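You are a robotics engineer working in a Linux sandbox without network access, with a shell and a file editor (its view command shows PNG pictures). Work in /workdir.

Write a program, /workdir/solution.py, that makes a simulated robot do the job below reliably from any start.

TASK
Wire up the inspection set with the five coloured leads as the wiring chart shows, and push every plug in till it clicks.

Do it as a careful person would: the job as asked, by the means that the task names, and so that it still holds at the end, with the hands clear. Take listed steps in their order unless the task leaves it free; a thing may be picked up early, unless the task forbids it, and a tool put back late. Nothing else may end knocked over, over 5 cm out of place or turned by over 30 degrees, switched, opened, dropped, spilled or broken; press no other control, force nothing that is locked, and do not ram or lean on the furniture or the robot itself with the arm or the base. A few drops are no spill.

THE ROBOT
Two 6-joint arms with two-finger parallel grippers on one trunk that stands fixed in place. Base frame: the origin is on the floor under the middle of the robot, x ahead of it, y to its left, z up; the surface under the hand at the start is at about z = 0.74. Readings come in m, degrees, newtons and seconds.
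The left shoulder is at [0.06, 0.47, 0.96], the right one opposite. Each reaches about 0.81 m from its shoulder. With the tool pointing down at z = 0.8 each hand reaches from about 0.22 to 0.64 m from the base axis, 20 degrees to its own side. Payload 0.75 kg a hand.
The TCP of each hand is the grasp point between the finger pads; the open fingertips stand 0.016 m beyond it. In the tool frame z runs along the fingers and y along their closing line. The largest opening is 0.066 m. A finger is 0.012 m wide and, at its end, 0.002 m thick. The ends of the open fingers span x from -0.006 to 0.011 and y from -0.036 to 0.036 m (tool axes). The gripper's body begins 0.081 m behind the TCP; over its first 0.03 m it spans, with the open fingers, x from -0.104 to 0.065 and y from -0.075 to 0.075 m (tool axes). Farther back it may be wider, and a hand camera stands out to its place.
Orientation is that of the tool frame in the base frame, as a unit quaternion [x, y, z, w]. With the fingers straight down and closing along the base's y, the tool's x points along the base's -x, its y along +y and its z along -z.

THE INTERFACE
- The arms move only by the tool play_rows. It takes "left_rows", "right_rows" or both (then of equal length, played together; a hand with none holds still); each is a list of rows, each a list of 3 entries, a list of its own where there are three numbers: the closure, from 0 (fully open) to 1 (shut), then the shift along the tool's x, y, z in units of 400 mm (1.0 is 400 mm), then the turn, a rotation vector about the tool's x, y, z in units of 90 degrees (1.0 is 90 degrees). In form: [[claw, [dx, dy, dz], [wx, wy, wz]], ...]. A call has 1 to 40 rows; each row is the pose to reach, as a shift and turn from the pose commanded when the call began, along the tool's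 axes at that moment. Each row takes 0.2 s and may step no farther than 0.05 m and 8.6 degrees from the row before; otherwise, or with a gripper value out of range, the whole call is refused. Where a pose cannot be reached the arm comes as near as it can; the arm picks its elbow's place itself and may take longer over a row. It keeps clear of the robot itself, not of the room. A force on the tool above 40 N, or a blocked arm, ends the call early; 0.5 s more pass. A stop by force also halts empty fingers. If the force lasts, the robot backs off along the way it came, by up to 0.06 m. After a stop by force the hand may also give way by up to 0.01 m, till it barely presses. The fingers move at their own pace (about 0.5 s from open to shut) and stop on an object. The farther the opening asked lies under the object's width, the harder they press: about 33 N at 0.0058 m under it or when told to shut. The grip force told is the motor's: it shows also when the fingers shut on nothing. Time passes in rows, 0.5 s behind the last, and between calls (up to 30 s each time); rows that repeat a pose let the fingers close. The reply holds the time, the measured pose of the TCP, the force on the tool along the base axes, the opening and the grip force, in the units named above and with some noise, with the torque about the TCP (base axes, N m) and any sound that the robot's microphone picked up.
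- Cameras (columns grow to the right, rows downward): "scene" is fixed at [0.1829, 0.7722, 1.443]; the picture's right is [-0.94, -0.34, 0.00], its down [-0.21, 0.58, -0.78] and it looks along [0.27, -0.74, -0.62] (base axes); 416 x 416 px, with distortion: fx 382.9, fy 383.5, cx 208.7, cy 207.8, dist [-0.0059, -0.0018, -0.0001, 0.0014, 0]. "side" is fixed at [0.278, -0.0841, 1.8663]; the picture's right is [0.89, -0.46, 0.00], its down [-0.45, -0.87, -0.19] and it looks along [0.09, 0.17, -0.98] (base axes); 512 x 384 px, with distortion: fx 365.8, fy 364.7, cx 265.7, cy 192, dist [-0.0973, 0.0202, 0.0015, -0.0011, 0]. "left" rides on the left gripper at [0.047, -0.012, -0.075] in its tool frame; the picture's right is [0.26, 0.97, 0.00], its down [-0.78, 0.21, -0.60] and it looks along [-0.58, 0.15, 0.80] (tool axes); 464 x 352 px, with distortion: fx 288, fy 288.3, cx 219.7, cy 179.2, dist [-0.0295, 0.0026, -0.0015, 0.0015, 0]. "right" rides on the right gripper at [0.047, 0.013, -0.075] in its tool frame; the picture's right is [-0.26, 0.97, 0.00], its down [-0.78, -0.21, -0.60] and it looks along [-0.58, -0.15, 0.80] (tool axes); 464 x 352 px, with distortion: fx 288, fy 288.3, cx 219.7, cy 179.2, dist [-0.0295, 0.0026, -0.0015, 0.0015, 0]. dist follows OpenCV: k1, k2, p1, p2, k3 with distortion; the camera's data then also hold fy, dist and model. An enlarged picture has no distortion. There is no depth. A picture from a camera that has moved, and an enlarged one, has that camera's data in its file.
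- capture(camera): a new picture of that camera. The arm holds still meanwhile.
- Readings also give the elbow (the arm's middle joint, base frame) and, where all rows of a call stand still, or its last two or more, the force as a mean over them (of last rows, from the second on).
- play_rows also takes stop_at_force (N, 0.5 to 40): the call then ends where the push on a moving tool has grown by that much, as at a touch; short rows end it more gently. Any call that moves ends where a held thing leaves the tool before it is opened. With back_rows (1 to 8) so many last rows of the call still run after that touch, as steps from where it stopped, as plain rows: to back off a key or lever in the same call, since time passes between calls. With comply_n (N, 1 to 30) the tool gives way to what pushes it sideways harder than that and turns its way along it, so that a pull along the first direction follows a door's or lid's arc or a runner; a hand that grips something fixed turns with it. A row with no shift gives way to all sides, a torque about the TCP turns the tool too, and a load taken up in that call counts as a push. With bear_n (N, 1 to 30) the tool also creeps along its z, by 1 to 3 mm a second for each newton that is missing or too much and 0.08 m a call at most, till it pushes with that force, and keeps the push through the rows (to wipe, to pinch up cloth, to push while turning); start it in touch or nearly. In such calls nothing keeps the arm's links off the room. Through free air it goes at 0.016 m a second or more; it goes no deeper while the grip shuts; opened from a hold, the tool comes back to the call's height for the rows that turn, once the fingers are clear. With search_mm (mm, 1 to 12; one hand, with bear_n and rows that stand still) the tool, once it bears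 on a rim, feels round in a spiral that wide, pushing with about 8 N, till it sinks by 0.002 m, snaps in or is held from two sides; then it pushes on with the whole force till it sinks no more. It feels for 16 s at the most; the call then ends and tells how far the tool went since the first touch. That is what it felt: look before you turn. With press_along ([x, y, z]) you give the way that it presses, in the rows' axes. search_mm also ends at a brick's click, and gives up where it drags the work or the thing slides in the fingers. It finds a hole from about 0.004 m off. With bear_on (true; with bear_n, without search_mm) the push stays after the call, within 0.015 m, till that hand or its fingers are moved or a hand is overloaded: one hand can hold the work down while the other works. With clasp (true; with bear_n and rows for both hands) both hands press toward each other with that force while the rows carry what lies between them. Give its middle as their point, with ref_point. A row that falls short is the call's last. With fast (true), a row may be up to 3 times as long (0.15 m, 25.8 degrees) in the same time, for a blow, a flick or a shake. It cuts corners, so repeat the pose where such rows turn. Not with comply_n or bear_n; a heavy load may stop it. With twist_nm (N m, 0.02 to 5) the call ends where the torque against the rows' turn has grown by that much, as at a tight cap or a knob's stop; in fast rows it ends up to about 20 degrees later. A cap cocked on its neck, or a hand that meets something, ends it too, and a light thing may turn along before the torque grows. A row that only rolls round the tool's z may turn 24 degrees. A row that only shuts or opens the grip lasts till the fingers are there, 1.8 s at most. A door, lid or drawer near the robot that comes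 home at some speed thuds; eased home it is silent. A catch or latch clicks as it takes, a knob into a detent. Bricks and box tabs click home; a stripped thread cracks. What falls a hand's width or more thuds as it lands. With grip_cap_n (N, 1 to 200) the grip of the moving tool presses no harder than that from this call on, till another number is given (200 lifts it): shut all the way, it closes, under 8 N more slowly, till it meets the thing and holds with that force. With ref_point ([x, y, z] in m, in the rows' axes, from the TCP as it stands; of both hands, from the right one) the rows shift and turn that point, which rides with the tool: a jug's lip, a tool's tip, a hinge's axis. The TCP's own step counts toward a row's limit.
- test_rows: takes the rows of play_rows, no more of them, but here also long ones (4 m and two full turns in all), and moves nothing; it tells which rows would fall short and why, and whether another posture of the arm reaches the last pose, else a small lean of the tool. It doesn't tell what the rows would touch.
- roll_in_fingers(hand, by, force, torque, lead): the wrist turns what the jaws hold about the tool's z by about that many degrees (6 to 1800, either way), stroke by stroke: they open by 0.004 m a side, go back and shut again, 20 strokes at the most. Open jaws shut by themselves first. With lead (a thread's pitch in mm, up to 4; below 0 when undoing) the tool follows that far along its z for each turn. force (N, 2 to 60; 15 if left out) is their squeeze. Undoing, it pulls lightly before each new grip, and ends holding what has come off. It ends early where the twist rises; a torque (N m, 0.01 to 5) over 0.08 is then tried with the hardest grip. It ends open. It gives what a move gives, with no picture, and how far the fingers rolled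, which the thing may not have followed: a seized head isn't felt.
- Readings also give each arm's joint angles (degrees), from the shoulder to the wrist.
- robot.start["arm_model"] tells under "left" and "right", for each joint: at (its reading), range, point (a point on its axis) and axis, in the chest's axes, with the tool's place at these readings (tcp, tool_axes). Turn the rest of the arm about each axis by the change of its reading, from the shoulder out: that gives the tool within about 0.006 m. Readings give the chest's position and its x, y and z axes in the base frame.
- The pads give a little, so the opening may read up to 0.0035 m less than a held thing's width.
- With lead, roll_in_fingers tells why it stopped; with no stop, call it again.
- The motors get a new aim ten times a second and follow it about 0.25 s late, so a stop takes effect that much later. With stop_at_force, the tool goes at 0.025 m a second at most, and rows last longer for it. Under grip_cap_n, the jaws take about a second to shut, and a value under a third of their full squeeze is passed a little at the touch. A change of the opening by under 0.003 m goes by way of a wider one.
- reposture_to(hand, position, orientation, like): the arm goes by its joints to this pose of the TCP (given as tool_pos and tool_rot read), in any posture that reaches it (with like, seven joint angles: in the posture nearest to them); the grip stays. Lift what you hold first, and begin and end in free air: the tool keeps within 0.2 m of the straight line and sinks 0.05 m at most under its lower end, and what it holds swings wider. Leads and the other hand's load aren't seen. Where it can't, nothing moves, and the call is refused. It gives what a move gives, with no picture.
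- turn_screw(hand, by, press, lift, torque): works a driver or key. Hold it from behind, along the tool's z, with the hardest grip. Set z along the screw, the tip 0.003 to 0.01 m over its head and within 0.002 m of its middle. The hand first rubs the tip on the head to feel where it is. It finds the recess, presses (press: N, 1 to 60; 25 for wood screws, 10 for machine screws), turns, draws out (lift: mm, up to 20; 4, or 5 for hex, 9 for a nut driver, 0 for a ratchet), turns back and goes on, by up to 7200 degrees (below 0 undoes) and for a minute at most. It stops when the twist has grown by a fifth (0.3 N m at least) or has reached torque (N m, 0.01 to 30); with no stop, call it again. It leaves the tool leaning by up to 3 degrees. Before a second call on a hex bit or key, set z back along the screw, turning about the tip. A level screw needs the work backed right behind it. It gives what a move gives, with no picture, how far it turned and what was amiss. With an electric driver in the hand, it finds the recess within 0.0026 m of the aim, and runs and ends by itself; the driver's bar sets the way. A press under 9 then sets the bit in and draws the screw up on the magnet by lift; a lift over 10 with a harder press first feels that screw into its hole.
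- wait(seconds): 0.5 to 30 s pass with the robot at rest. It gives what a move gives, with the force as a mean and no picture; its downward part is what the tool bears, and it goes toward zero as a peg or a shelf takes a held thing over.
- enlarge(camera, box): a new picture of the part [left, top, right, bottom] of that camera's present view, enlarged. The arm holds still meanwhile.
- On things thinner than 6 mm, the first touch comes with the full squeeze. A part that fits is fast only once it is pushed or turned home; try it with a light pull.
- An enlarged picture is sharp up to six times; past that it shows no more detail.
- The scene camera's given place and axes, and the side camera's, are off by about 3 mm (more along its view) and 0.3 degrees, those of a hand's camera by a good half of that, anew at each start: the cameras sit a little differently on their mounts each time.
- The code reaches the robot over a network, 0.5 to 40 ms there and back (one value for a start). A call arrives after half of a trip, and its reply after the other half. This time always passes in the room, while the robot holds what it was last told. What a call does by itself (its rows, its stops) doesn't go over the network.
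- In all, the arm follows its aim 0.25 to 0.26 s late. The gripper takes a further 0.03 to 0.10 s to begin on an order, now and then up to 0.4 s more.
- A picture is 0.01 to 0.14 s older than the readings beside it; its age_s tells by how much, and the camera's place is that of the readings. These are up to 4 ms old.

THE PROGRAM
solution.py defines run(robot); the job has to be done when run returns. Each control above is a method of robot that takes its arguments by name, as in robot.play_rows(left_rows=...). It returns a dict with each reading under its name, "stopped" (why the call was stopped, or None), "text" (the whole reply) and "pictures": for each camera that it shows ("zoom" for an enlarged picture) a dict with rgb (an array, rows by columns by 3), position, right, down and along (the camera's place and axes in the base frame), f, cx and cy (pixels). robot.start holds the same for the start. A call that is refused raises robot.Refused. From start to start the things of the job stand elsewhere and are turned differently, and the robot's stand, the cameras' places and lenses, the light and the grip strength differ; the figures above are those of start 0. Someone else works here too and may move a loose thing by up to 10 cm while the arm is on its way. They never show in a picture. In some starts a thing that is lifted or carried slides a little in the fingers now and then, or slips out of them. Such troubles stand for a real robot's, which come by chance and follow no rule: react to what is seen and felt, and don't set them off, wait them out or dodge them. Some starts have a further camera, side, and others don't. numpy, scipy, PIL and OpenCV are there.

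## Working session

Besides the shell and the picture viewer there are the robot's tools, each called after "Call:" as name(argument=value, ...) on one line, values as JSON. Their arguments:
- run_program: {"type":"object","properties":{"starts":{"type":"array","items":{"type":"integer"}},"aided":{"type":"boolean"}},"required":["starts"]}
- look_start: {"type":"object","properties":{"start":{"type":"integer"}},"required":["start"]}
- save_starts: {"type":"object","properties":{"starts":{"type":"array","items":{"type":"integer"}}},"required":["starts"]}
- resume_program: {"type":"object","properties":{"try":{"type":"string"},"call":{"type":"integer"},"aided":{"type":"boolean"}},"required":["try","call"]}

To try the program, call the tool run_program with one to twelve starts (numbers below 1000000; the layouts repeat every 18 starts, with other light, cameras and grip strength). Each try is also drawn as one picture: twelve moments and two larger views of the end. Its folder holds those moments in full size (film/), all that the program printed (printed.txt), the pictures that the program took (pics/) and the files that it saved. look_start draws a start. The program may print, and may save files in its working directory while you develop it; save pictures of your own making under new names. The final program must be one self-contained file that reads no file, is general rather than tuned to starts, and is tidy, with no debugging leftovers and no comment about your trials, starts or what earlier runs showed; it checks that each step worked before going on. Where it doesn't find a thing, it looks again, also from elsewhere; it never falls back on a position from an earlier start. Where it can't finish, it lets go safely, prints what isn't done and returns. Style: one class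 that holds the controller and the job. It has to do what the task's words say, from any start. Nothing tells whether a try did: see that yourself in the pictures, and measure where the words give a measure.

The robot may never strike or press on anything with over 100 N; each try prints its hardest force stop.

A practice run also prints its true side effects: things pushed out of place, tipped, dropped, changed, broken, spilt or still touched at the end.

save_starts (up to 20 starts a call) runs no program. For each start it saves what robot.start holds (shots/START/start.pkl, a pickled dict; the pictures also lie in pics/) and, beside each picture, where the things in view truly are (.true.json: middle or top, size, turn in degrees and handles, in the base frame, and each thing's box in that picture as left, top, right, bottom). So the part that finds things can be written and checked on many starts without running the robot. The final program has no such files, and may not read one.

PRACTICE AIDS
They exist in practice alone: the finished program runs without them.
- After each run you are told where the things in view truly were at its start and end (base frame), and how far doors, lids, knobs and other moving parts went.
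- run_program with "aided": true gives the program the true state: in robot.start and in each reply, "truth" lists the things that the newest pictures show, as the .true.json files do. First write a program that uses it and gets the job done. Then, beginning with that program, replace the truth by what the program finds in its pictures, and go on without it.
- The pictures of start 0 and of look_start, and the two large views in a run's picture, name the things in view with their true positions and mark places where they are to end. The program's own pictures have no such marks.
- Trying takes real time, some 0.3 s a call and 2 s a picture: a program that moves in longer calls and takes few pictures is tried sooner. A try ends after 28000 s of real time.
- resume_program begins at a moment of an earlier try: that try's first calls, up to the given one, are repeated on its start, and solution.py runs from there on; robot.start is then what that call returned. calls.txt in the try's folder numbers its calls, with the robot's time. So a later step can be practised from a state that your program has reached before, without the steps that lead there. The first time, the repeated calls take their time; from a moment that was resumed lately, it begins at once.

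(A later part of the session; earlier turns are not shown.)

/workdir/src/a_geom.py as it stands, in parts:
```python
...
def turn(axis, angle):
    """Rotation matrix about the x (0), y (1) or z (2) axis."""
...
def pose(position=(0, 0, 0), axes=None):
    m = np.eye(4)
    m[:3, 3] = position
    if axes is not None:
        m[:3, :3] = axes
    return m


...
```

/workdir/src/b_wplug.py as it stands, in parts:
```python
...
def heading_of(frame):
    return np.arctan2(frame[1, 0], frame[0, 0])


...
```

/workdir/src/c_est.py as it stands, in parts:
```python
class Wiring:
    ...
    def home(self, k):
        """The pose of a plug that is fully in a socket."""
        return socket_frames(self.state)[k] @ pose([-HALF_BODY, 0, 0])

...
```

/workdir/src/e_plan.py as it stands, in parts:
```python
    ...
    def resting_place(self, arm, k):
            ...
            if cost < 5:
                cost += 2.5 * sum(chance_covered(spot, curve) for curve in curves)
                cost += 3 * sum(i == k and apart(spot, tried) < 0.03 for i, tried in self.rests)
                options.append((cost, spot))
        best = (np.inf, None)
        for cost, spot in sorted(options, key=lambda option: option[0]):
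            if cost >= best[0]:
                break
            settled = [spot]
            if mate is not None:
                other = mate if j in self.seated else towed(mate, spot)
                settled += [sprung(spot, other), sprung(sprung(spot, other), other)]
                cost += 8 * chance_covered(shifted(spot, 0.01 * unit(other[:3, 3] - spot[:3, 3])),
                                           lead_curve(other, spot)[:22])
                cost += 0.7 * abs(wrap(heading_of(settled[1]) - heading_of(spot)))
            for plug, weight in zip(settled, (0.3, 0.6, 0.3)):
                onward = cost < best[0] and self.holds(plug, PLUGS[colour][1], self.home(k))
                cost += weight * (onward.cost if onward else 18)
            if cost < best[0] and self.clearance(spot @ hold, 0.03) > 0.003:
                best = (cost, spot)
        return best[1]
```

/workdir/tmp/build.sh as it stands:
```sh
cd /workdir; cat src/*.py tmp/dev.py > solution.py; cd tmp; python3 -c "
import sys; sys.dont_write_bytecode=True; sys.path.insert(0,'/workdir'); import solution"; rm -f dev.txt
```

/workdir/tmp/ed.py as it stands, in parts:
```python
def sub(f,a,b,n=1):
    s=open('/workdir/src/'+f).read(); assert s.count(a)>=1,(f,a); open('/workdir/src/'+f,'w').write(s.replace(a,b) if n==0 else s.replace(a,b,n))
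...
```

```bash
cd /workdir && cat tmp/t26.py; cat tmp/ed.py; cat tmp/sum.py; ls runs | tail -8; ls shots | head -30 | tr '\n' ' '
```

```text
from off import *
import time
log=load('012_start0')
for s in range(18):
    W=Wiring(SimpleNamespace(start=log[0][2]))
    P=true_plugs(s)
    ys=np.mean([p[1,3] for c,p in P])
    off=float(sys.argv[1].split(',')[s]) if len(sys.argv)>1 else 0
    W.state[ROW[:3]]=0.545,0.055+off,0
    for c,p in P:
        if all(apart(p,o)>0.01 for o in W.loose[c]): W.loose[c].append(level(p,c))
    out=[];t=time.time()
    while (k:=W.next_socket()) is not None:
        c=SOCKETS[k].colour; p=W.ends(c)[k]; d=W.holds(p,PLUGS[c][1],W.home(k))
        out.append(f"{k}{d.arm.hand[0]}{np.degrees(np.arccos(-d.hold[2,2])):.0f}" if d else f'{k}HO')
        if not d:
            w=W.holds(p,PLUGS[c][1]); f=lambda T:f"({T[0,3]*1000:.0f},{T[1,3]*1000:.0f},{np.degrees(heading_of(T)):.0f})"
            if w:
                a=w.arm; a.q=W.motor_angles(a,p@w.hold); a.held=SimpleNamespace(colour=c,pose=inverse(w.hold@W.seat(a)))
                keep=W.loose[c]; W.loose[c]=[o for o in keep if o is not p]; t1=time.time(); r=W.resting_place(a,k)
                o=r is not None and W.holds(r,PLUGS[c][1],W.home(k))
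                print('   ',s,k,a.hand[0],f(p),'->',r is not None and f(r),o and o.arm.hand[0],'mate',[f(m) for m in W.ends(c).values()],round(time.time()-t1,1)); W.loose[c]=keep; a.held=None
            else: print('   ',s,k,'no hold',f(p))
        W.loose[c]=[sprung(towed(o,W.home(k)),W.home(k)) for o in W.loose[c] if o is not p]; W.seated.add(k)
    0 and print(s,off,len(P),round(ys,2),*out,round(time.time()-t,1))
def sub(f,a,b,n=1):
    s=open('/workdir/src/'+f).read(); assert s.count(a)>=1,(f,a); open('/workdir/src/'+f,'w').write(s.replace(a,b) if n==0 else s.replace(a,b,n))
def swap(f,start,end,new):
    s=open('/workdir/src/'+f).read(); i=s.index(start); j=s.index(end,i+1) if end else len(s); open('/workdir/src/'+f,'w').write(s[:i]+new+s[j:])
import sys,re
# one line per wire step
def summary(run,lo=0,hi=10**9):
    out=[];cur=None
    for l in open(f'/workdir/runs/{run}/dev.txt'):
        t=l.split()
        if not t or t[0]=='mv': continue
        if t[0]=='wire': cur=[f'{t[1]} k{t[2]}']; n=int(t[1]); continue
        if t[0]=='=wire':
            if lo<=n<=hi: out.append(' '.join(cur)+' =>'+t[3][0])
            cur=None; continue
        tgt=cur if cur is not None else []
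        r=l.split('->')[-1].strip()
        if t[0]=='note_plugs':
            if cur is not None: tgt.append('see'+t[2][0].upper())
        elif t[0]=='sight_plug':
            if 'None' in r: tgt.append('NOSIGHT')
            elif not any(x.startswith('@') for x in tgt): tgt.append('@'+t[2]+r[3:-1])
        elif t[0]=='cover':
            if int(t[2]): tgt.append('cov'+t[2])
        elif t[0]=='close_on':
            if 'False' in r: tgt.append('GRIP'+r[5:])
        elif t[0]=='watch':
            if 'False' in r: tgt.append('LOST')
            elif float(r.split()[1][1:])<0.5: tgt.append(r.split()[1])
        elif t[0] in('line_up','push_home','carry'):
            if 'False' in r: tgt.append(t[0].upper()+r[5:].replace('  ',' '))
        elif t[0]=='heard': tgt.append(t[2]+str(round(-float(t[3].strip('[,')))))
        elif t[0]=='gap_at': tgt.append('gap'+(r.split()[0][1:] if 'None' in r else f'{float(r.split()[0][1:])*1000:.1f}'))
        elif t[0]=='resting_place': tgt.append('rest'+r)
        elif t[0]=='pull_clear': tgt.append('drag'+r[0])
        elif t[0] in('check_socket','inspect','study_row'):
            if 'False' in r: tgt.append(t[0]+t[2]+'F')
        elif t[0] in('let_go','put_down'): pass
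        elif t[0]=='!far': tgt.append('FAR'+t[1])
        elif t[0]=='!STOP': tgt.append('STOP'+t[1]+t[2])
        else: tgt.append(l.strip()[:150])
        if cur is None and tgt and lo<=(int(re.match(r'\d+',t[1]).group()) if len(t)>1 and t[1][0].isdigit() else lo)<=hi:
            if out and out[-1].startswith('  '): out[-1]+=' '+tgt[0]
            else: out.append('  '+tgt[0])
    return out
if __name__=='__main__':
    a=sys.argv[1:]
    print('\n'.join(summary(a[0],*map(int,a[1:]))))
012_start3
012_start4
012_start5
013_start14
013_start4
013_start6
013_start7
013_start8
0 1 10 11 12 13 14 15 16 17 2 3 4 5 6 7 8 9 
```

```bash
cd /workdir/tmp && python3 - <<'E'
from ed import *
sub('e_plan.py','''            settled = [spot]
''','''            astray = pose([0, 0.02 * np.sign(spot[1, 3] - self.home(k)[1, 3]), 0]) @ spot
            settled = [spot, pose(astray[:3, 3], turn(2, heading_of(spot) / 2))]
''')
sub('e_plan.py','''heading_of(settled[1]) - heading_of(spot)))
            for plug, weight in zip(settled, (0.3, 0.6, 0.3)):''','''heading_of(settled[2]) - heading_of(spot)))
            for plug, weight in zip(settled, (0.3, 0.2, 0.6, 0.3)):''')
E
sh build.sh; time python3 t26.py 0,0,.1,0,0,0,-.1,0,0,0,0,-.1,0,0,.1,0,0,-.1
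```

```text
    0 5 r (437,-114,-7) -> (395,-80,-52) l mate ['(429,-178,-7)'] 17.3
    1 5 r (375,-67,25) -> (415,-60,-52) l mate ['(403,-125,25)'] 28.3
    2 7 l (456,54,-25) -> (375,80,52) r mate ['(529,185,0)'] 26.2
    2 6 r (467,-137,-11) -> (355,-80,-52) l mate ['(455,-200,-11)'] 14.9
    3 5 r (416,-113,25) -> (355,100,52) l mate ['(444,-171,25)'] 31.7
    4 5 r (435,-102,9) -> (375,-80,-52) l mate ['(445,-165,10)'] 29.0
    5 5 r (485,-88,-3) -> (375,-60,-26) l mate ['(482,-152,-3)'] 22.6
    7 6 r (326,-243,38) -> (435,-300,-52) r mate ['(365,-294,38)'] 22.5
    8 7 l (457,46,-14) -> (355,20,26) r mate ['(474,108,-12)'] 5.7
    9 5 r (476,-132,-12) -> (415,20,0) l mate ['(463,-195,-12)'] 22.9
    10 7 l (488,84,-7) -> (355,40,52) r mate ['(495,148,-7)'] 8.1
    12 5 r (459,-115,-9) -> (415,20,0) l mate ['(449,-178,-9)'] 14.3
    13 5 r (397,-84,-2) -> (375,-60,-26) l mate ['(395,-148,-3)'] 12.7
    14 5 r (466,-41,7) -> (335,-20,-26) l mate ['(474,-105,7)'] 7.9
    14 6 r (370,-176,10) -> (335,100,52) l mate ['(380,-239,10)'] 23.1
    15 5 r (463,-98,-5) -> (395,-40,-26) l mate ['(457,-162,-5)'] 9.1
    16 6 no hold (484,-210,23)
    16 7 l (473,83,-18) -> (355,40,52) r mate ['(493,144,-18)'] 9.9
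    17 5 no hold (510,-282,-5)
real	7m4.023s
user	6m55.066s
sys	0m0.361s
```

Call:
run_program(starts=[4,1,3], aided=true)

```text
start 4: the program ran to its end; ended at 1029 s after 533 calls; force stops 0; side effects: none; picture: runs/014_start4/film.png
truly, at the start (base frame, m): red lead middle [0.379, 0.356, 0.743]; red plug middle [0.499, 0.344, 0.747], turned -111.0 degrees; red plug middle [0.476, 0.284, 0.747], turned -111.0 degrees; white lead middle [0.372, 0.219, 0.743]; white plug middle [0.49, 0.185, 0.746], turned -122.0 degrees; white plug middle [0.456, 0.13, 0.746], turned -122.0 degrees; yellow lead middle [0.331, 0.016, 0.743]; yellow plug middle [0.453, 0.002, 0.746], turned -112.0 degrees; yellow plug middle [0.429, -0.058, 0.746], turned -112.0 degrees; green lead middle [0.325, -0.154, 0.743]; green plug middle [0.436, -0.102, 0.747], turned -81.0 degrees; green plug middle [0.446, -0.165, 0.747], turned -80.0 degrees; blue lead middle [0.221, -0.235, 0.742]; blue plug middle [0.341, -0.21, 0.746], turned -89.0 degrees; blue plug middle [0.333, -0.273, 0.746], turned -97.0 degrees
truly, at the end (base frame, m): red lead middle [0.415, 0.363, 0.761]; red plug middle [0.528, 0.415, 0.78], turned -90.0 degrees; red plug middle [0.528, 0.31, 0.78], turned -90.0 degrees; white lead middle [0.415, 0.199, 0.761]; white plug middle [0.531, 0.25, 0.78], turned -90.0 degrees; white plug middle [0.531, 0.145, 0.78], turned -90.0 degrees; yellow lead middle [0.427, -0.025, 0.76]; yellow plug middle [0.531, 0.085, 0.78], turned -90.0 degrees; yellow plug middle [0.531, -0.135, 0.78], turned -90.0 degrees; green lead middle [0.435, -0.104, 0.761]; green plug middle [0.53, 0.025, 0.78], turned -89.0 degrees; green plug middle [0.53,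 -0.23, 0.78], turned -91.0 degrees; blue lead middle [0.452, -0.191, 0.77]; blue plug middle [0.528, -0.035, 0.78], turned -90.0 degrees; blue plug middle [0.528, -0.349, 0.78], turned -91.0 degrees; screw-in filter middle [0.34, 0.71, 0.746], turned -90.0 degrees
seated [0, 1, 2, 3, 4, 5, 6, 7, 8, 9]

start 1: the program ran to its end; ended at 1044 s after 551 calls; force stops 0; side effects: none; picture: runs/014_start1/film.png
truly, at the start (base frame, m): red lead middle [0.331, 0.364, 0.743]; red plug middle [0.452, 0.356, 0.747], turned -109.0 degrees; red plug middle [0.431, 0.295, 0.747], turned -109.0 degrees; white lead middle [0.315, 0.133, 0.743]; white plug middle [0.424, 0.19, 0.746], turned -78.0 degrees; white plug middle [0.437, 0.127, 0.746], turned -78.0 degrees; yellow lead middle [0.339, 0.008, 0.743]; yellow plug middle [0.446, 0.068, 0.746], turned -76.0 degrees; yellow plug middle [0.461, 0.005, 0.746], turned -76.0 degrees; green lead middle [0.283, -0.146, 0.743]; green plug middle [0.376, -0.066, 0.747], turned -65.0 degrees; green plug middle [0.404, -0.124, 0.747], turned -65.0 degrees; blue lead middle [0.299, -0.33, 0.743]; blue plug middle [0.414, -0.296, 0.746], turned -89.0 degrees; blue plug middle [0.415, -0.36, 0.746], turned -89.0 degrees
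truly, at the end (base frame, m): red lead middle [0.415, 0.362, 0.762]; red plug middle [0.528, 0.415, 0.78], turned -89.0 degrees; red plug middle [0.528, 0.31, 0.781], turned -90.0 degrees; white lead middle [0.415, 0.198, 0.761]; white plug middle [0.531, 0.25, 0.78], turned -90.0 degrees; white plug middle [0.531, 0.145, 0.78], turned -90.0 degrees; yellow lead middle [0.427, -0.023, 0.76]; yellow plug middle [0.531, 0.085, 0.78], turned -90.0 degrees; yellow plug middle [0.53, -0.135, 0.78], turned -90.0 degrees; green lead middle [0.434, -0.102, 0.761]; green plug middle [0.529, 0.025, 0.78], turned -90.0 degrees; green plug middle [0.53, -0.23, 0.78], turned -90.0 degrees; blue lead middle [0.451, -0.192, 0.77]; blue plug middle [0.528, -0.035, 0.78], turned -89.0 degrees; blue plug middle [0.528, -0.349, 0.78], turned -92.0 degrees; screw-in filter middle [0.34, 0.71, 0.746], turned -90.0 degrees
seated [0, 1, 2, 3, 4, 5, 6, 7, 8, 9]

start 3: the program ran to its end; ended at 1206 s after 608 calls; force stops 0; side effects: none; picture: runs/014_start3/film.png
truly, at the start (base frame, m): red lead middle [0.246, 0.246, 0.743]; red plug middle [0.321, 0.34, 0.747], turned -54.0 degrees; red plug middle [0.359, 0.288, 0.747], turned -54.0 degrees; white lead middle [0.391, 0.307, 0.746]; white plug middle [0.51, 0.304, 0.746], turned -108.0 degrees; white plug middle [0.49, 0.243, 0.746], turned -108.0 degrees; yellow lead middle [0.352, -0.056, 0.743]; yellow plug middle [0.45, 0.019, 0.746], turned -68.0 degrees; yellow plug middle [0.474, -0.04, 0.746], turned -68.0 degrees; green lead middle [0.324, -0.192, 0.743]; green plug middle [0.417, -0.112, 0.747], turned -65.0 degrees; green plug middle [0.445, -0.17, 0.747], turned -65.0 degrees;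 blue lead middle [0.394, -0.294, 0.743]; blue plug middle [0.507, -0.336, 0.746], turned -126.0 degrees; blue plug middle [0.47, -0.388, 0.746], turned -126.0 degrees
truly, at the end (base frame, m): red lead middle [0.414, 0.362, 0.762]; red plug middle [0.528, 0.415, 0.78], turned -91.0 degrees; red plug middle [0.527, 0.31, 0.78], turned -90.0 degrees; white lead middle [0.418, 0.196, 0.76]; white plug middle [0.53, 0.25, 0.78], turned -89.0 degrees; white plug middle [0.53, 0.145, 0.78], turned -90.0 degrees; yellow lead middle [0.426, -0.025, 0.76]; yellow plug middle [0.53, 0.085, 0.78], turned -90.0 degrees; yellow plug middle [0.531, -0.135, 0.78], turned -90.0 degrees; green lead middle [0.433, -0.101, 0.763]; green plug middle [0.53, 0.025, 0.78], turned -90.0 degrees; green plug middle [0.529, -0.23, 0.78], turned -91.0 degrees; blue lead middle [0.449, -0.194, 0.769]; blue plug middle [0.528, -0.037, 0.78], turned -85.0 degrees; blue plug middle [0.528, -0.349, 0.78], turned -92.0 degrees; screw-in filter middle [0.34, 0.71, 0.746], turned -90.0 degrees
seated [0, 1, 2, 3, 4, 5, 6, 7, 8, 9]
```

```bash
cd /workdir; for s in 4 1 3; do echo == $s; python3 tmp/sum.py 014_start$s; done
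```

```text
== 4
51 k0 seeL @l(504,337,-21) snap11 gap-0.4 =>T
87 k1 seeL @l(480,278,-22) snap12 gap-0.1 =>T
119 k2 seeL @l(491,180,-32) snap10 gap-0.4 =>T
155 k3 seeL @l(456,125,-32) snap15 gap-0.1 =>T
191 k4 seeL @l(455,-4,-22) snap12 gap-0.4 =>T
229 k8 seeR @r(446,-170,9) snap13 gap-1.6 =>T
267 k5 seeR @r(443,-103,35) rest(395,-100,-52) =>T
289 k5 seeR @r(417,-91,23) cov8 snap13 gap-1.5 =>T
329 k7 seeR @r(431,-58,-47) cov153 dragT =>T
358 k7 seeR @r(340,-39,-82) snap16 gap-1.2 =>T
392 k9 seeR @r(334,-277,-5) snap14 gap-0.8 =>T
428 k6 seeR @r(376,-157,73) cov45 dragT =>T
448 k6 seeR @r(355,-246,79) snap11 gap-1.8 =>T
  gap-0.3 gap-0.1 gap-0.3 gap-0.2 gap-0.8 gap-0.5 gap-1.6 gap-1.2 gap-1.3 gap-0.6 seated [0, 1, 2, 3, 4, 5, 6, 7, 8, 9]
== 1
46 k0 seeL @l(454,353,-19) snap13 gap0.0 =>T
81 k1 seeL @l(436,292,-34) snap14 gap0.2 =>T
115 k2 seeL @l(422,188,12) snap16 gap-0.4 =>T
153 k3 seeL @l(448,121,-36) snap15 gap-0.0 =>T
188 k4 seeL @l(447,66,14) snap12 gap-0.9 =>T
226 k5 seeR @r(376,-67,25) rest(374,-60,-52) =>T
249 k5 seeL @l(396,-64,-31) snap13 gap-0.3 =>T
289 k8 seeR @r(403,-120,-55) snap10 gap-1.4 =>T
325 k9 seeR @r(415,-361,1) snap14 gap-0.8 =>T
362 k7 seeL @l(477,-5,-19) cov207 dragT =>T
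385 k7 seeL @l(437,-1,-55) cov66 dragT =>T
404 k7 seeL @l(397,47,-61) rest(334,20,0) =>T
425 k7 seeR @r(351,-35,-62) snap14 gap-0.6 =>T
464 k6 seeR @r(457,-258,30) snap17 gap-1.2 =>T
  gap-0.4 gap0.2 gap-0.2 gap-0.2 gap-0.7 gap-0.4 gap-1.5 gap-1.0 gap-1.7 gap-0.6 seated [0, 1, 2, 3, 4, 5, 6, 7, 8, 9]
== 3
68 k4 seeL @l(453,24,23) snap12 gap-0.1 =>T
108 k5 seeR @r(422,-108,26) rest(357,100,52) =>T
136 k5 seeL @l(363,109,58) cov38 STOP153pull_clear FAR153 dragT =>T
163 k5 seeL @l(356,103,66) cov44 dragF =>F
180 k7 seeL @l(486,-34,-29) rest(418,-60,-26) =>T
202 k7 seeR @r(430,-78,-48) snap14 gap-1.4 =>T
239 k5 seeL =>F
251 k3 seeL @l(491,248,-18) snap12 gap0.9 =>T
286 k2 seeL @l(502,306,20) snap13 gap0.3 =>T
318 k1 seeL =>F
323 k1 seeL @l(377,258,25) cov139 dragT =>T
342 k1 seeL @l(355,301,35) snap13 gap0.6 =>T
377 k0 seeL @l(346,415,80) snap13 gap0.1 =>T
411 k5 seeL @l(353,57,55) snap14 gap-1.0 =>T
451 k8 seeR @r(454,-152,-44) snap13 gap-0.9 =>T
487 k6 seeR @r(516,-333,-36) snap12 gap-1.2 =>T
523 k9 seeR @r(454,-290,-63) snap12 gap-1.1 =>T
  gap-0.3 gap0.7 gap0.4 gap0.7 gap0.4 gap-1.1 gap-0.9 gap-1.2 gap-1.0 gap-1.0 seated [0, 1, 2, 3, 4, 5, 6, 7, 8, 9]
```

Call:
run_program(starts=[9,10,11,12], aided=true)

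```text
start 9: the program ran to its end; ended at 817 s after 479 calls; force stops 0; side effects: none; picture: runs/015_start9/film.png
truly, at the start (base frame, m): red lead middle [0.313, 0.452, 0.743]; red plug middle [0.429, 0.422, 0.747], turned -120.0 degrees; red plug middle [0.397, 0.366, 0.747], turned -120.0 degrees; white lead middle [0.391, 0.25, 0.743]; white plug middle [0.508, 0.284, 0.746], turned -89.0 degrees; white plug middle [0.51, 0.22, 0.746], turned -89.0 degrees; yellow lead middle [0.329, -0.035, 0.743]; yellow plug middle [0.437, 0.024, 0.746], turned -76.0 degrees; yellow plug middle [0.452, -0.039, 0.746], turned -76.0 degrees; green lead middle [0.355, -0.14, 0.743]; green plug middle [0.477, -0.132, 0.747], turned -102.0 degrees; green plug middle [0.464, -0.195, 0.747], turned -102.0 degrees; blue lead middle [0.378, -0.3, 0.743]; blue plug middle [0.498, -0.316, 0.746], turned -113.0 degrees; blue plug middle [0.472, -0.375, 0.746], turned -113.0 degrees
truly, at the end (base frame, m): red lead middle [0.414, 0.363, 0.762]; red plug middle [0.528, 0.415, 0.78], turned -89.0 degrees; red plug middle [0.528, 0.31, 0.78], turned -90.0 degrees; white lead middle [0.415, 0.196, 0.762]; white plug middle [0.531, 0.25, 0.78], turned -90.0 degrees; white plug middle [0.531, 0.145, 0.78], turned -90.0 degrees; yellow lead middle [0.427, -0.025, 0.76]; yellow plug middle [0.531, 0.085, 0.78], turned -90.0 degrees; yellow plug middle [0.531, -0.135, 0.78], turned -90.0 degrees; green lead middle [0.432, -0.104, 0.763]; green plug middle [0.529, 0.024, 0.78], turned -87.0 degrees; green plug middle [0.53, -0.23, 0.78], turned -90.0 degrees; blue lead middle [0.449, -0.191, 0.769]; blue plug middle [0.528, -0.036, 0.779], turned -89.0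 degrees; blue plug middle [0.528, -0.348, 0.78], turned -95.0 degrees; screw-in filter middle [0.34, 0.71, 0.746], turned -90.0 degrees
seated [0, 1, 2, 3, 4, 5, 6, 7, 8, 9]

start 10: the program ran to its end; ended at 935 s after 528 calls; force stops 0; side effects: none; picture: runs/015_start10/film.png
truly, at the start (base frame, m): red lead middle [0.397, 0.283, 0.743]; red plug middle [0.513, 0.316, 0.747], turned -90.0 degrees; red plug middle [0.514, 0.252, 0.747], turned -90.0 degrees; white lead middle [0.288, 0.226, 0.743]; white plug middle [0.411, 0.228, 0.746], turned -105.0 degrees; white plug middle [0.395, 0.166, 0.746], turned -105.0 degrees; yellow lead middle [0.375, 0.127, 0.743]; yellow plug middle [0.497, 0.148, 0.746], turned -97.0 degrees; yellow plug middle [0.49, 0.084, 0.746], turned -97.0 degrees; green lead middle [0.281, -0.057, 0.743]; green plug middle [0.402, -0.071, 0.747], turned -112.0 degrees; green plug middle [0.378, -0.131, 0.747], turned -112.0 degrees; blue lead middle [0.367, -0.235, 0.743]; blue plug middle [0.486, -0.253, 0.746], turned -114.0 degrees; blue plug middle [0.46, -0.311, 0.746], turned -114.0 degrees
truly, at the end (base frame, m): red lead middle [0.415, 0.364, 0.762]; red plug middle [0.529, 0.415, 0.78], turned -90.0 degrees; red plug middle [0.529, 0.31, 0.78], turned -91.0 degrees; white lead middle [0.415, 0.196, 0.761]; white plug middle [0.53, 0.25, 0.78], turned -90.0 degrees; white plug middle [0.531, 0.145, 0.78], turned -90.0 degrees; yellow lead middle [0.426, -0.026, 0.761]; yellow plug middle [0.53, 0.085, 0.78], turned -90.0 degrees; yellow plug middle [0.531, -0.135, 0.78], turned -91.0 degrees; green lead middle [0.434, -0.102, 0.762]; green plug middle [0.53, 0.025, 0.78], turned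 -90.0 degrees; green plug middle [0.53, -0.23, 0.781], turned -91.0 degrees; blue lead middle [0.452, -0.19, 0.765]; blue plug middle [0.528, -0.035, 0.78], turned -90.0 degrees; blue plug middle [0.528, -0.348, 0.78], turned -94.0 degrees; screw-in filter middle [0.34, 0.71, 0.746], turned -90.0 degrees
seated [0, 1, 2, 3, 4, 5, 6, 7, 8, 9]

start 11: the program ran to its end; ended at 1109 s after 661 calls; force stops 0; side effects: none; picture: runs/015_start11/film.png
truly, at the start (base frame, m): red lead middle [0.293, 0.247, 0.743]; red plug middle [0.407, 0.287, 0.747], turned -86.0 degrees; red plug middle [0.412, 0.223, 0.747], turned -86.0 degrees; white lead middle [0.371, 0.056, 0.743]; white plug middle [0.451, 0.15, 0.746], turned -56.0 degrees; white plug middle [0.487, 0.097, 0.746], turned -56.0 degrees; yellow lead middle [0.297, -0.047, 0.743]; yellow plug middle [0.42, -0.047, 0.746], turned -105.0 degrees; yellow plug middle [0.403, -0.109, 0.746], turned -105.0 degrees; green lead middle [0.358, -0.275, 0.743]; green plug middle [0.461, -0.209, 0.747], turned -73.0 degrees; green plug middle [0.48, -0.27, 0.747], turned -73.0 degrees; blue lead middle [0.257, -0.392, 0.743]; blue plug middle [0.361, -0.332, 0.746], turned -75.0 degrees; blue plug middle [0.377, -0.394, 0.746], turned -75.0 degrees; wiring chart middle [0.82, -0.172, 0.888], turned -92.0 degrees
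truly, at the end (base frame, m): red lead middle [0.414, 0.263, 0.762]; red plug middle [0.527, 0.315, 0.78], turned -90.0 degrees; red plug middle [0.528, 0.21, 0.78], turned -89.0 degrees; white lead middle [0.415, 0.097, 0.761]; white plug middle [0.531, 0.15, 0.78], turned -90.0 degrees; white plug middle [0.531, 0.045, 0.78], turned -90.0 degrees; yellow lead middle [0.427, -0.125, 0.761]; yellow plug middle [0.53, -0.015, 0.78], turned -90.0 degrees; yellow plug middle [0.531, -0.235, 0.78], turned -90.0 degrees; green lead middle [0.434, -0.202, 0.761]; green plug middle [0.53, -0.075, 0.78], turned -89.0 degrees; green plug middle [0.53, -0.329, 0.78], turned -91.0 degrees; blue lead middle [0.448, -0.296, 0.769]; blue plug middle [0.527, -0.138, 0.78], turned -83.0 degrees; blue plug middle [0.528, -0.449, 0.78], turned -92.0 degrees; screw-in filter middle [0.34, 0.61, 0.746], turned -90.0 degrees
seated [0, 1, 2, 3, 4, 5, 6, 7, 8, 9]

start 12: the program ran to its end; ended at 1174 s after 631 calls; force stops 0; side effects: none; picture: runs/015_start12/film.png
truly, at the start (base frame, m): red lead middle [0.371, 0.37, 0.743]; red plug middle [0.466, 0.444, 0.747], turned -67.0 degrees; red plug middle [0.491, 0.385, 0.747], turned -67.0 degrees; white lead middle [0.338, 0.085, 0.744]; white plug middle [0.432, 0.163, 0.746], turned -63.0 degrees; white plug middle [0.459, 0.109, 0.746], turned -66.0 degrees; yellow lead middle [0.307, 0.031, 0.744]; yellow plug middle [0.429, 0.017, 0.747], turned -110.0 degrees; yellow plug middle [0.406, -0.043, 0.746], turned -111.0 degrees; green lead middle [0.338, -0.129, 0.743]; green plug middle [0.46, -0.115, 0.747], turned -99.0 degrees; green plug middle [0.45, -0.178, 0.747], turned -99.0 degrees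; blue lead middle [0.409, -0.361, 0.743]; blue plug middle [0.48, -0.264, 0.746], turned -52.0 degrees; blue plug middle [0.52, -0.314, 0.746], turned -52.0 degrees
truly, at the end (base frame, m): red lead middle [0.415, 0.361, 0.762]; red plug middle [0.528, 0.415, 0.78], turned -90.0 degrees; red plug middle [0.529, 0.31, 0.78], turned -90.0 degrees; white lead middle [0.427, 0.16, 0.763]; white plug middle [0.53, 0.25, 0.78], turned -89.0 degrees; white plug middle [0.53, 0.145, 0.78], turned -90.0 degrees; yellow lead middle [0.425, -0.001, 0.758]; yellow plug middle [0.508, 0.14, 0.75], turned -68.0 degrees; yellow plug middle [0.53, -0.135, 0.78], turned -91.0 degrees; green lead middle [0.433, -0.102, 0.761]; green plug middle [0.529, 0.025, 0.78], turned -90.0 degrees; green plug middle [0.529, -0.23, 0.78], turned -90.0 degrees; blue lead middle [0.451, -0.192, 0.764]; blue plug middle [0.528, -0.036, 0.78], turned -87.0 degrees; blue plug middle [0.527, -0.348, 0.78], turned -94.0 degrees; screw-in filter middle [0.34, 0.71, 0.746], turned -90.0 degrees
seated [0, 1, 2, 3, 5, 6, 7, 8, 9]
```

```bash
cd /workdir; for s in 9 10 11 12; do echo == $s; python3 tmp/sum.py 015_start$s; done
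```

```text
== 9
46 k4 seeL @l(435,24,14) snap19 gap-0.9 =>T
90 k5 seeR @r(476,-134,-12) snap11 gap-0.5 =>T
133 k7 seeR @r(458,-41,-30) snap14 gap-1.7 =>T
168 k8 seeR @r(465,-191,-48) snap13 gap-0.6 =>T
208 k3 seeL @l(506,221,1) snap13 gap-0.0 =>T
248 k6 seeR @r(498,-317,-24) snap14 gap-1.0 =>T
289 k2 seeL @l(506,282,16) snap16 gap-0.2 =>T
323 k0 seeL @l(428,421,-30) snap12 gap0.3 =>T
359 k1 seeL @l(424,308,-44) snap12 gap0.4 =>T
390 k9 seeR @r(447,-286,-60) snap14 gap-0.1 =>T
  gap0.1 gap0.5 gap-0.3 gap-0.1 gap-1.0 gap-0.5 gap-1.1 gap-1.5 gap-0.6 gap-0.2 seated [0, 1, 2, 3, 4, 5, 6, 7, 8, 9]
== 10
48 k0 seeL @l(513,315,-0) snap20 gap-1.0 =>T
88 k9 seeR @r(454,-312,-25) snap12 gap-0.0 =>T
126 k5 seeL @l(398,-73,-21) snap15 gap-1.0 =>T
171 k6 seeR @r(486,-257,4) snap16 gap-1.3 =>T
208 k8 seeR @r(378,-134,-63) snap13 gap-1.5 =>T
244 k7 seeL @l(486,83,-7) m0.00 rest(350,40,52) =>T
279 k7 seeR @r(358,42,42) snap13 gap-1.6 =>T
324 k1 seeL @l(513,253,-20) m0.00 m0.00 m0.00 m0.00 snap20 gap-1.0 =>T
359 k4 seeL @l(366,96,74) m0.00 m0.00 m0.00 m0.00 snap14 gap0.0 =>T
401 k3 seeL @l(389,166,-15) snap13 gap0.6 =>T
443 k2 seeL @l(438,251,36) snap12 gap0.4 =>T
  gap-1.4 gap-1.2 gap0.4 gap0.0 gap-0.2 gap-1.3 gap-1.5 gap-1.4 gap-1.7 gap-0.0 seated [0, 1, 2, 3, 4, 5, 6, 7, 8, 9]
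== 11
50 k3 seeL @l(484,95,34) m0.47 m0.42 m0.42 PUSH_HOME [18.65 0.45 0.01] m0.42 m0.40 m0.45 PUSH_HOME [18.02 0.58 0.7 ] m0.42 m0.38 m0.47 PUSH_HOME [11.32 -1.91 -0.85] m0.42 m0.40 PUSH_HOME [19.32 1.07 -0.74] m0.45 m0.40 PUSH_HOME [12.02 -2.1 -1.08] m0.42 m0.40 m0.40 PUSH_HOME [12.98 -4.12 -0.28] m0.47 rest(474,40,0) =>F
209 k0 seeL @l(410,288,4) snap13 gap0.1 =>T
249 k1 seeL @l(437,204,-41) snap13 gap-0.0 =>T
282 k2 seeL @l(449,149,30) snap16 gap-0.0 =>T
320 k3 seeL @l(476,37,-25) snap16 gap-0.1 =>T
354 k4 seeR @r(421,-48,-16) snap7 gap-1.4 =>T
399 k5 seeR @r(460,-208,17) snap4 gap-1.8 =>T
438 k9 seeR @r(377,-392,14) snap14 gap-0.9 =>T
473 k8 seeR @r(483,-265,-38) snap13 gap-0.9 =>T
506 k7 seeR @r(414,-128,-50) cov82 dragT =>T
536 k7 seeR @r(354,-130,-76) snap14 gap-1.6 =>T
572 k6 seeR @r(371,-316,65) snap14 gap-0.1 =>T
  gap0.1 gap-0.3 gap-0.0 gap-0.1 gap-1.3 gap-2.0 gap0.0 gap-1.9 gap-0.6 gap-0.8 seated [0, 1, 2, 3, 4, 5, 6, 7, 8, 9]
== 12
47 k2 seeL @l(429,165,27) snap13 gap0.8 =>T
82 k1 seeL @l(491,391,24) snap14 gap-0.7 =>T
123 k0 seeL @l(466,450,28) snap13 gap-0.0 =>T
156 k3 seeL @l(504,91,-5) snap13 gap0.3 =>T
191 k4 seeL =>F
198 k5 seeR @r(462,-111,-9) rest(375,-60,-26) =>T
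223 k5 seeR @r(388,-58,18) rest(415,-80,-52) =>T
246 k5 seeL @l(430,-83,-30) snap14 gap0.4 =>T
283 k9 seeR =>F
288 k9 seeR @r(524,-307,39) cov1 snap12 gap-0.4 =>T
327 k6 seeR @r(474,-262,21) snap13 gap-0.8 =>T
361 k8 seeR @r(425,-149,-50) cov227 dragT =>T
393 k8 seeR @r(337,-113,-80) snap12 gap-0.6 =>T
428 k7 seeR @r(401,-26,-53) cov65 dragT =>T
453 k7 seeR @r(341,-4,-68) PUSH_HOME [ 2.7  0.01 -2.61] snap16 gap-0.8 =>T
513 k4 seeL =>F
522 k4 seeL =>F
531 k4 seeL =>F
540 k4 seeL =>F
549 k4 seeL =>F
558 k4 seeL =>F
567 k4 seeL =>F
576 k4 seeL =>F
  gap-0.5 gap-0.7 gap0.8 gap0.3 gap0.2 gap-1.4 gap-1.4 gap-0.8 gap0.1 inspect->F seated [0, 1, 2, 3, 5, 6, 7, 8, 9]
```

View /workdir/runs/015_start12/film.png

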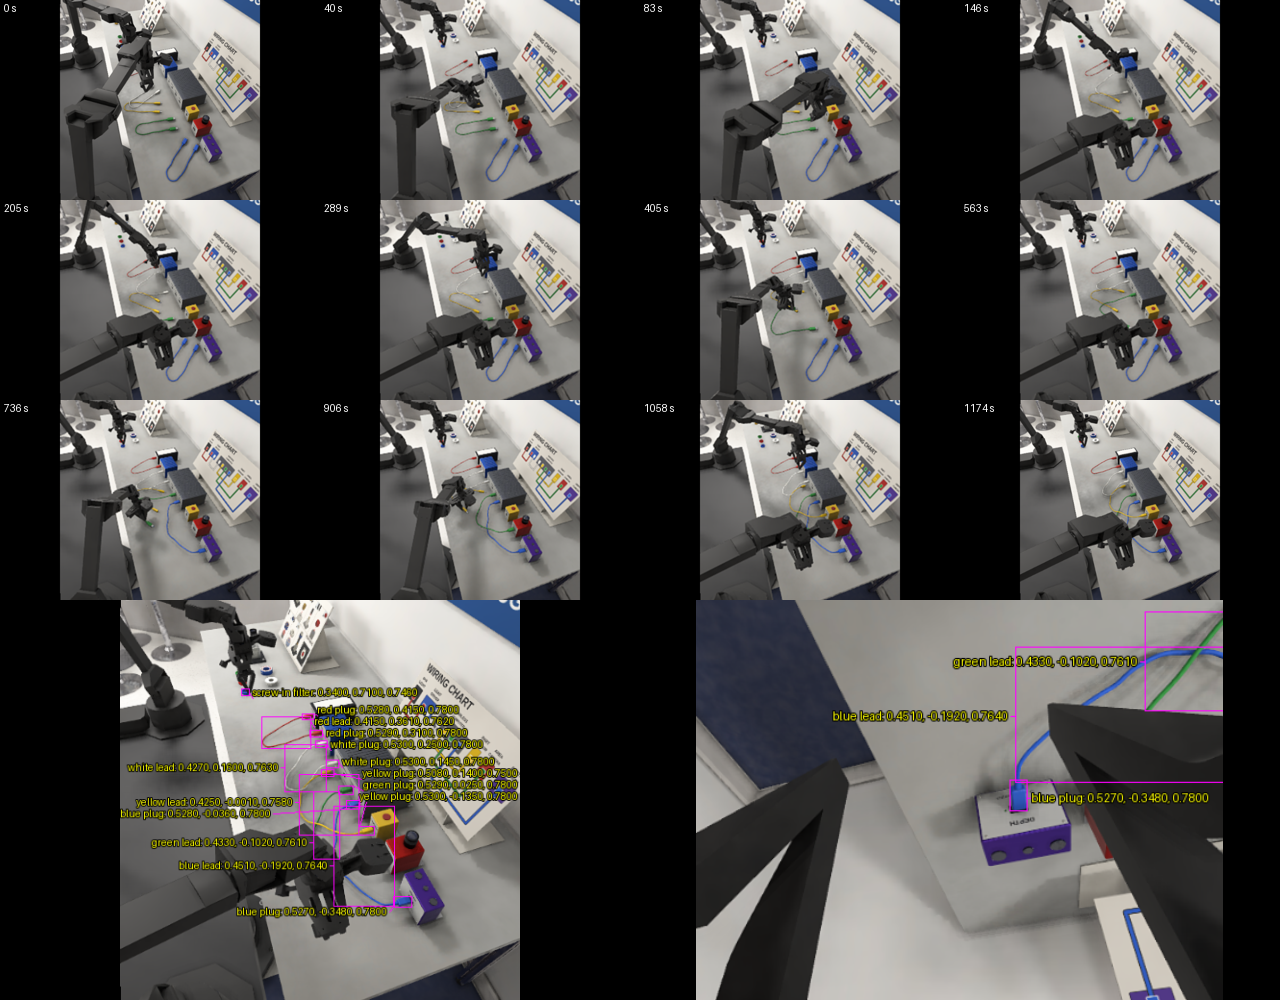

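```bash
cd /workdir && grep -v ' mv ' runs/015_start12/dev.txt | awk '/^wire 156/,/^wire 198/' | grep -v watch | cut -c1-200; echo ...; grep -v ' mv ' runs/015_start12/dev.txt | awk '/^=wire 453/,/^wire 531/' | cut -c1-200; cat tmp/pics.py
```

```text
wire 156 3
   note_plugs 158-158 l -> n w(504,91,-5)
   sight_plug 161-161 l white (504,91,-5) 0.0150 -> [n (504,91,-5)] 
  cover 161 0
   sight_plug 163-163 l white (504,91,-5) 0.0060 -> [n (504,91,-5)] 
  close_on 164-165 l (504,91,-5) (-2,0,180) 0.0130 -> True 0.0116
   carry 169-169 l (498,149,0) -> True 
  line_up 172-178 l 3 [0. 0.] -> True [-2.2   0.52 -0.35]
  heard 185 snap [-12.9, 6.0, 2.2]
  push_home 179-185 l 3 [0. 0.] -> True [14.12  0.04 -0.13]
   let_go 186-188 l -> None 
 gap_at 189-190 l 3 -> [0.0003 (528,150,1)] 
=wire 156-190 -> True 
wire 191 4
   note_plugs 193-193 l -> n y(400,-25,-54) y(484,108,-37) g(460,-111,-8)
=wire 191-193 -> False 
   note_plugs 195-195 l -> n y(401,-24,-55)
   note_plugs 197-197 l -> n y(484,107,-33)
wire 198 5
...
=wire 453-504 -> True 
   note_plugs 507-508 r -> n 
   note_plugs 511-512 l -> n y(507,145,21)
wire 513 4
   note_plugs 514-516 l -> n 
=wire 513-516 -> False 
   note_plugs 518-518 l -> n 
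   note_plugs 520-521 l -> n y(507,145,21)
wire 522 4
   note_plugs 523-525 l -> n 
=wire 522-525 -> False 
   note_plugs 527-527 l -> n 
   note_plugs 529-530 l -> n y(507,145,21)
wire 531 4
exec(open('/workdir/tmp/off.py').read())
run=sys.argv[1]; log=load(run); want=sys.argv[4:]; ims=[]
idx=[]
for w in want:
    if '-' in w: a,b=map(int,w.rstrip('z').split('-')); idx+=[i for i in range(a,min(b+1,len(log))) if log[i][0]=='capture' or (w.endswith('z') and log[i][0]=='enlarge')]
    else: idx.append(int(w))
for i in idx:
    n,k,r,m=log[i]
    if not r.get('pictures'): continue
    im=list(r['pictures'].values())[0]['rgb'][::-1,::-1,::-1].copy(); cv2.putText(im,f"{i} {m['tag'][:14]}",(4,16),0,.55,(0,0,255),2); ims.append(im)
sheet(ims,int(sys.argv[2]),scale=float(sys.argv[3]))
```

```bash
cd /workdir && python3 tmp/pics.py 015_start12 3 1 193 507 511 512 514 515 516 518 520
```

```text
(no output)
```

View /workdir/tmp/a.png

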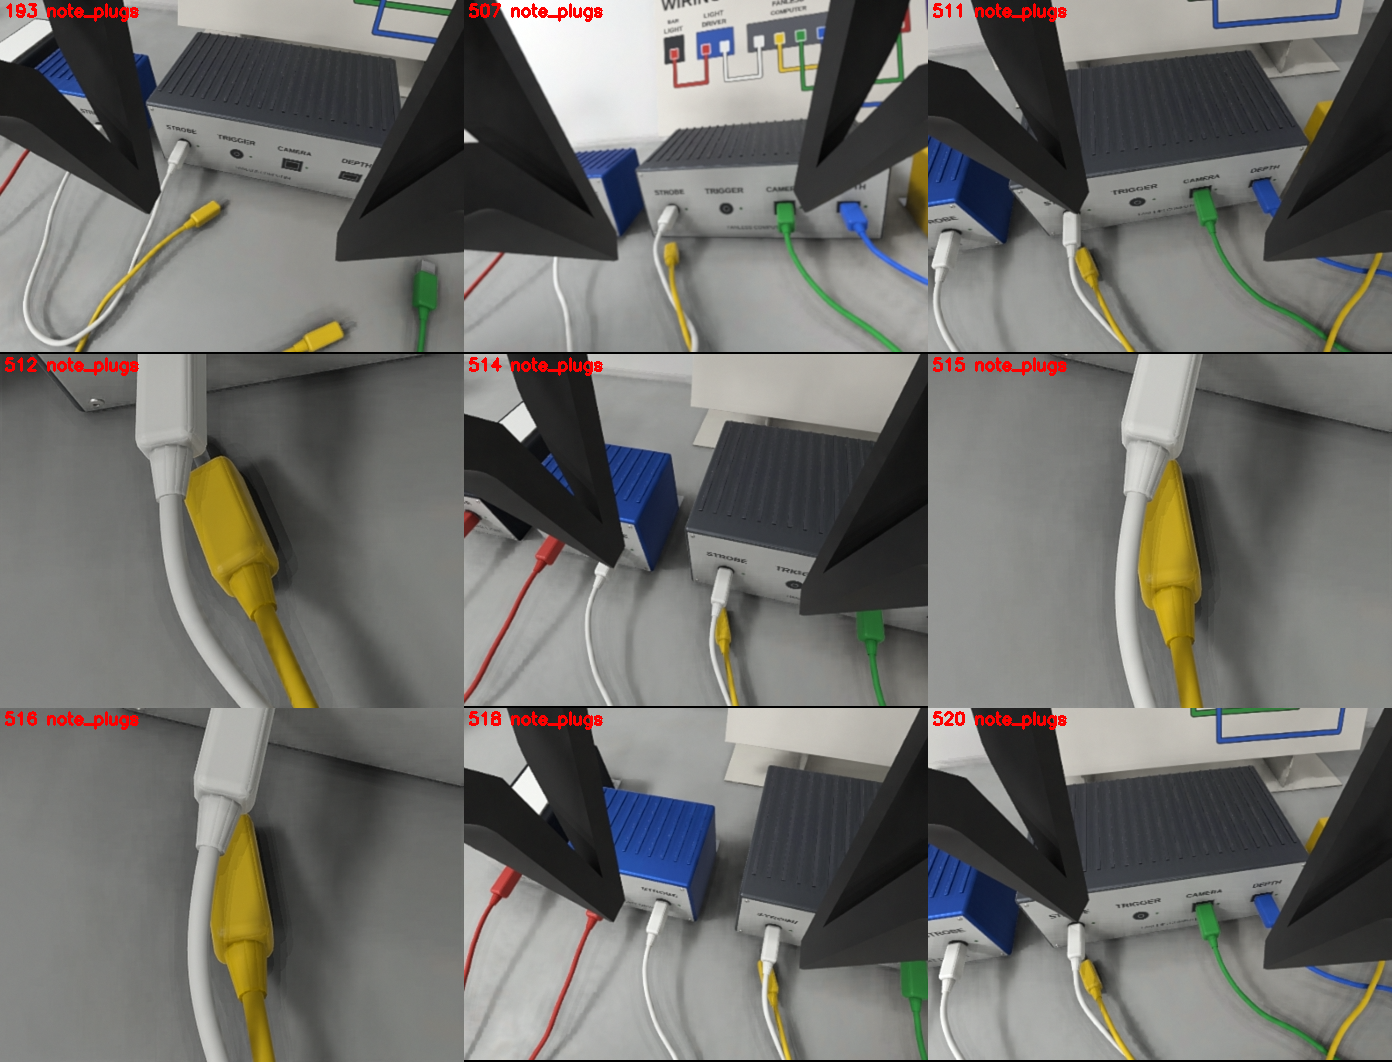

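```bash
cd /workdir && grep -v ' mv ' runs/015_start11/dev.txt | awk '/^wire 50/,/^=wire 50/' | cut -c1-160 | head -30;  grep -v ' mv ' runs/015_start10/dev.txt | awk '/^wire 324/,/^=wire 359/' | grep -E 'watch|close_on|sight|push' | cut -c1-160
```

```text
wire 50 3
   note_plugs 51-51 l -> n r(407,288,3) r(412,224,4) w(485,95,34) w(449,149,34)
   sight_plug 54-54 l white (485,95,34) 0.0150 -> [n (484,95,34)] 
  cover 54 0
   sight_plug 56-56 l white (484,95,34) 0.0060 -> [n (484,95,34)] 
  close_on 57-58 l (484,95,34) (-4,0,180) 0.0130 -> True 0.0119
   watch 60-61 l -> True m0.62 grip [ 3.4  0.4 13. ] tilt 31.4 w0.0119
   carry 62-62 l (498,45,-0) -> True 
   watch 63-64 l -> True m0.47 grip [-1.4  1.7 20.7] tilt 29.6 w0.0119
   watch 66-67 l -> True m0.42 grip [-1.4  1.7 20.7] tilt 29.6 w0.0119
   watch 69-70 l -> True m0.42 grip [-1.4  1.7 20.7] tilt 29.6 w0.0119
  line_up 65-73 l 3 [0. 0.] -> True [-2.53  0.49 -0.54]
  push_home 74-86 l 3 [0. 0.] -> False [18.65  0.45  0.01]
   carry 88-88 l (498,45,-0) -> True 
   watch 89-90 l -> True m0.42 grip [-1.4  1.7 20.7] tilt 29.6 w0.0119
   watch 92-93 l -> True m0.40 grip [-1.4  1.7 20.7] tilt 29.6 w0.0119
   watch 95-96 l -> True m0.45 grip [-1.4  1.7 20.7] tilt 29.6 w0.0119
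  line_up 91-100 l 3 [0. 0.] -> True [-0.8  -2.16  0.36]
  push_home 101-111 l 3 [0. 0.] -> False [18.02  0.58  0.7 ]
   carry 113-113 l (498,45,-0) -> True 
   watch 114-115 l -> True m0.42 grip [-1.4  1.7 20.7] tilt 29.6 w0.0119
   watch 117-118 l -> True m0.38 grip [-1.4  1.7 20.7] tilt 29.6 w0.0119
   watch 120-121 l -> True m0.47 grip [-0.9  2.3 23.3] tilt 33.9 w0.0119
  line_up 116-122 l 3 [0.  1.5] -> True [-2.28 -0.51  1.68]
  push_home 123-130 l 3 [0.  1.5] -> False [11.32 -1.91 -0.85]
   watch 132-133 l -> True m0.42 grip [-0.9  2.3 23.3] tilt 33.9 w0.0119
   watch 135-136 l -> True m0.50 grip [-1.1  2.7 24.2] tilt 33.9 w0.0119
   watch 138-139 l -> True m0.40 grip [-1.1  2.7 24.2] tilt 33.9 w0.0119
  line_up 134-143 l 3 [ 0.  -1.5] -> True [-2.54 -1.47 -0.5 ]
  push_home 144-154 l 3 [ 0.  -1.5] -> False [19.32  1.07 -0.74]
   sight_plug 329-329 l red (511,254,-20) 0.0150 -> [n (513,253,-20)] 
   sight_plug 331-331 l red (513,253,-20) 0.0060 -> [n (513,253,-21)] 
  close_on 332-333 l (513,253,-21) (-3,0,180) 0.0140 -> True 0.0127
   watch 335-336 l -> True m0.00 grip [ 5.5 -0.  12.8] tilt 20.3 w0.0126
   watch 338-339 l -> True m0.00 grip [ 5.5 -0.  12.8] tilt 20.3 w0.0126
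   watch 341-342 l -> True m0.00 grip [ 5.5 -0.  12.8] tilt 20.3 w0.0126
   watch 344-345 l -> True m0.00 grip [ 5.5 -0.  12.8] tilt 20.3 w0.0126
  push_home 347-353 l 1 [0. 0.] -> True [10.69 -2.36 -2.58]
   sight_plug 366-366 l yellow (369,91,73) 0.0150 -> [n (366,96,74)] 
   sight_plug 368-368 l yellow (366,96,74) 0.0060 -> [n (366,95,73)] 
  close_on 369-371 l (366,95,73) (-2,0,180) 0.0130 -> True 0.0118
   watch 373-374 l -> True m0.00 grip [ 3.5  0.  13.8] tilt 23.6 w0.0118
   watch 376-377 l -> True m0.00 grip [ 3.6 -0.  13.8] tilt 23.6 w0.0117
   watch 379-380 l -> True m0.00 grip [ 3.6 -0.  13.8] tilt 23.6 w0.0117
   watch 382-383 l -> True m0.00 grip [ 3.6 -0.  13.8] tilt 23.6 w0.0117
  push_home 388-395 l 4 [0. 0.] -> True [15.48 -2.66 -2.04]
```

```bash
cd /workdir && python3 tmp/pics.py 015_start11 4 0.75 56 60 61 64 67 90 121 136 && cp tmp/a.png tmp/b.png && python3 tmp/pics.py 015_start10 4 0.75 331 335 336 339 368 373 374 377; cat tmp/off.py
```

```text
import pickle,sys,glob,time,json
exec(compile(''.join(open(f).read() for f in sorted(glob.glob('/workdir/src/*.py'))),'src','exec'))
np.set_printoptions(precision=2,suppress=True,linewidth=200)
USE=[False]
def load(run): return pickle.load(open(f'/workdir/runs/{run}/log.pkl','rb'))
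def replay(run):
    log=load(run); W=Wiring(SimpleNamespace(start=log[0][2]))
    for i,(n,k,r,m) in enumerate(log[1:],1):
        if 'left_tool_pos' in r: W.read(r)
        if m.get('cov') is not None and USE[0]: W.state=m['state'].copy(); W.cov=m['cov'].astype(float)
        if n in('capture','enlarge') and k['camera'] in HANDS:
            yield W,W.make_view(W.arms[k['camera']],r['pictures'][k['camera'] if n=='capture' else 'zoom']),m,i,r
def draw(W,v,pts=None):
    im=v.rgb[...,::-1].copy(); o=W.outline
    P=apply(inverse(W.camera(v)),on_devices(W.state,o.device,o.place)); q=project(v,P)
    for p in q[in_clear(v,q)&(P[:,2]>.02)]: cv2.circle(im,(int(round(p[0])),int(round(p[1]))),1,(0,0,255),-1)
    return im
def sheet(ims,cols,out='/workdir/tmp/a.png',scale=1):
    h=max(i.shape[0] for i in ims); w=max(i.shape[1] for i in ims); M=np.zeros((-(-len(ims)//cols)*h,cols*w,3),np.uint8)
    for k,i in enumerate(ims): M[k//cols*h:k//cols*h+i.shape[0],k%cols*w:k%cols*w+i.shape[1]]=i
    cv2.imwrite(out,M if scale==1 else cv2.resize(M,None,fx=scale,fy=scale,interpolation=cv2.INTER_AREA if scale<1 else cv2.INTER_CUBIC))
def true_plugs(start):
    out={}
    for f in glob.glob(f'/workdir/shots/{start%18}/pics/*.true.json'):
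        for t in json.load(open(f))['things']:
            if 'plug' in t['name']: out[(t['name'].split()[0],tuple(t['centre']))]=t
    return [(c,true_pose(t)) for (c,_),t in out.items()]
def true_pose(t):
    c=t['name'].split()[0]
    return pose(t['centre'],turn(2,np.radians(t['yaw']+90)))@pose([(SLEEVE-PLUGS[c][2])/2,0,0])
BGR=dict(red=(0,255,255),white=(255,0,255),yellow=(0,0,255),green=(0,0,255),blue=(0,255,255))
def draw_plug(im,v,T,c,col=None,k=1):
    for p in silhouette(v,T,c)[1]: cv2.circle(im,(int(round(p[0]*k+(k-1)/2)),int(round(p[1]*k+(k-1)/2))),0 if k==1 else 1,col or BGR[c],-1)
```

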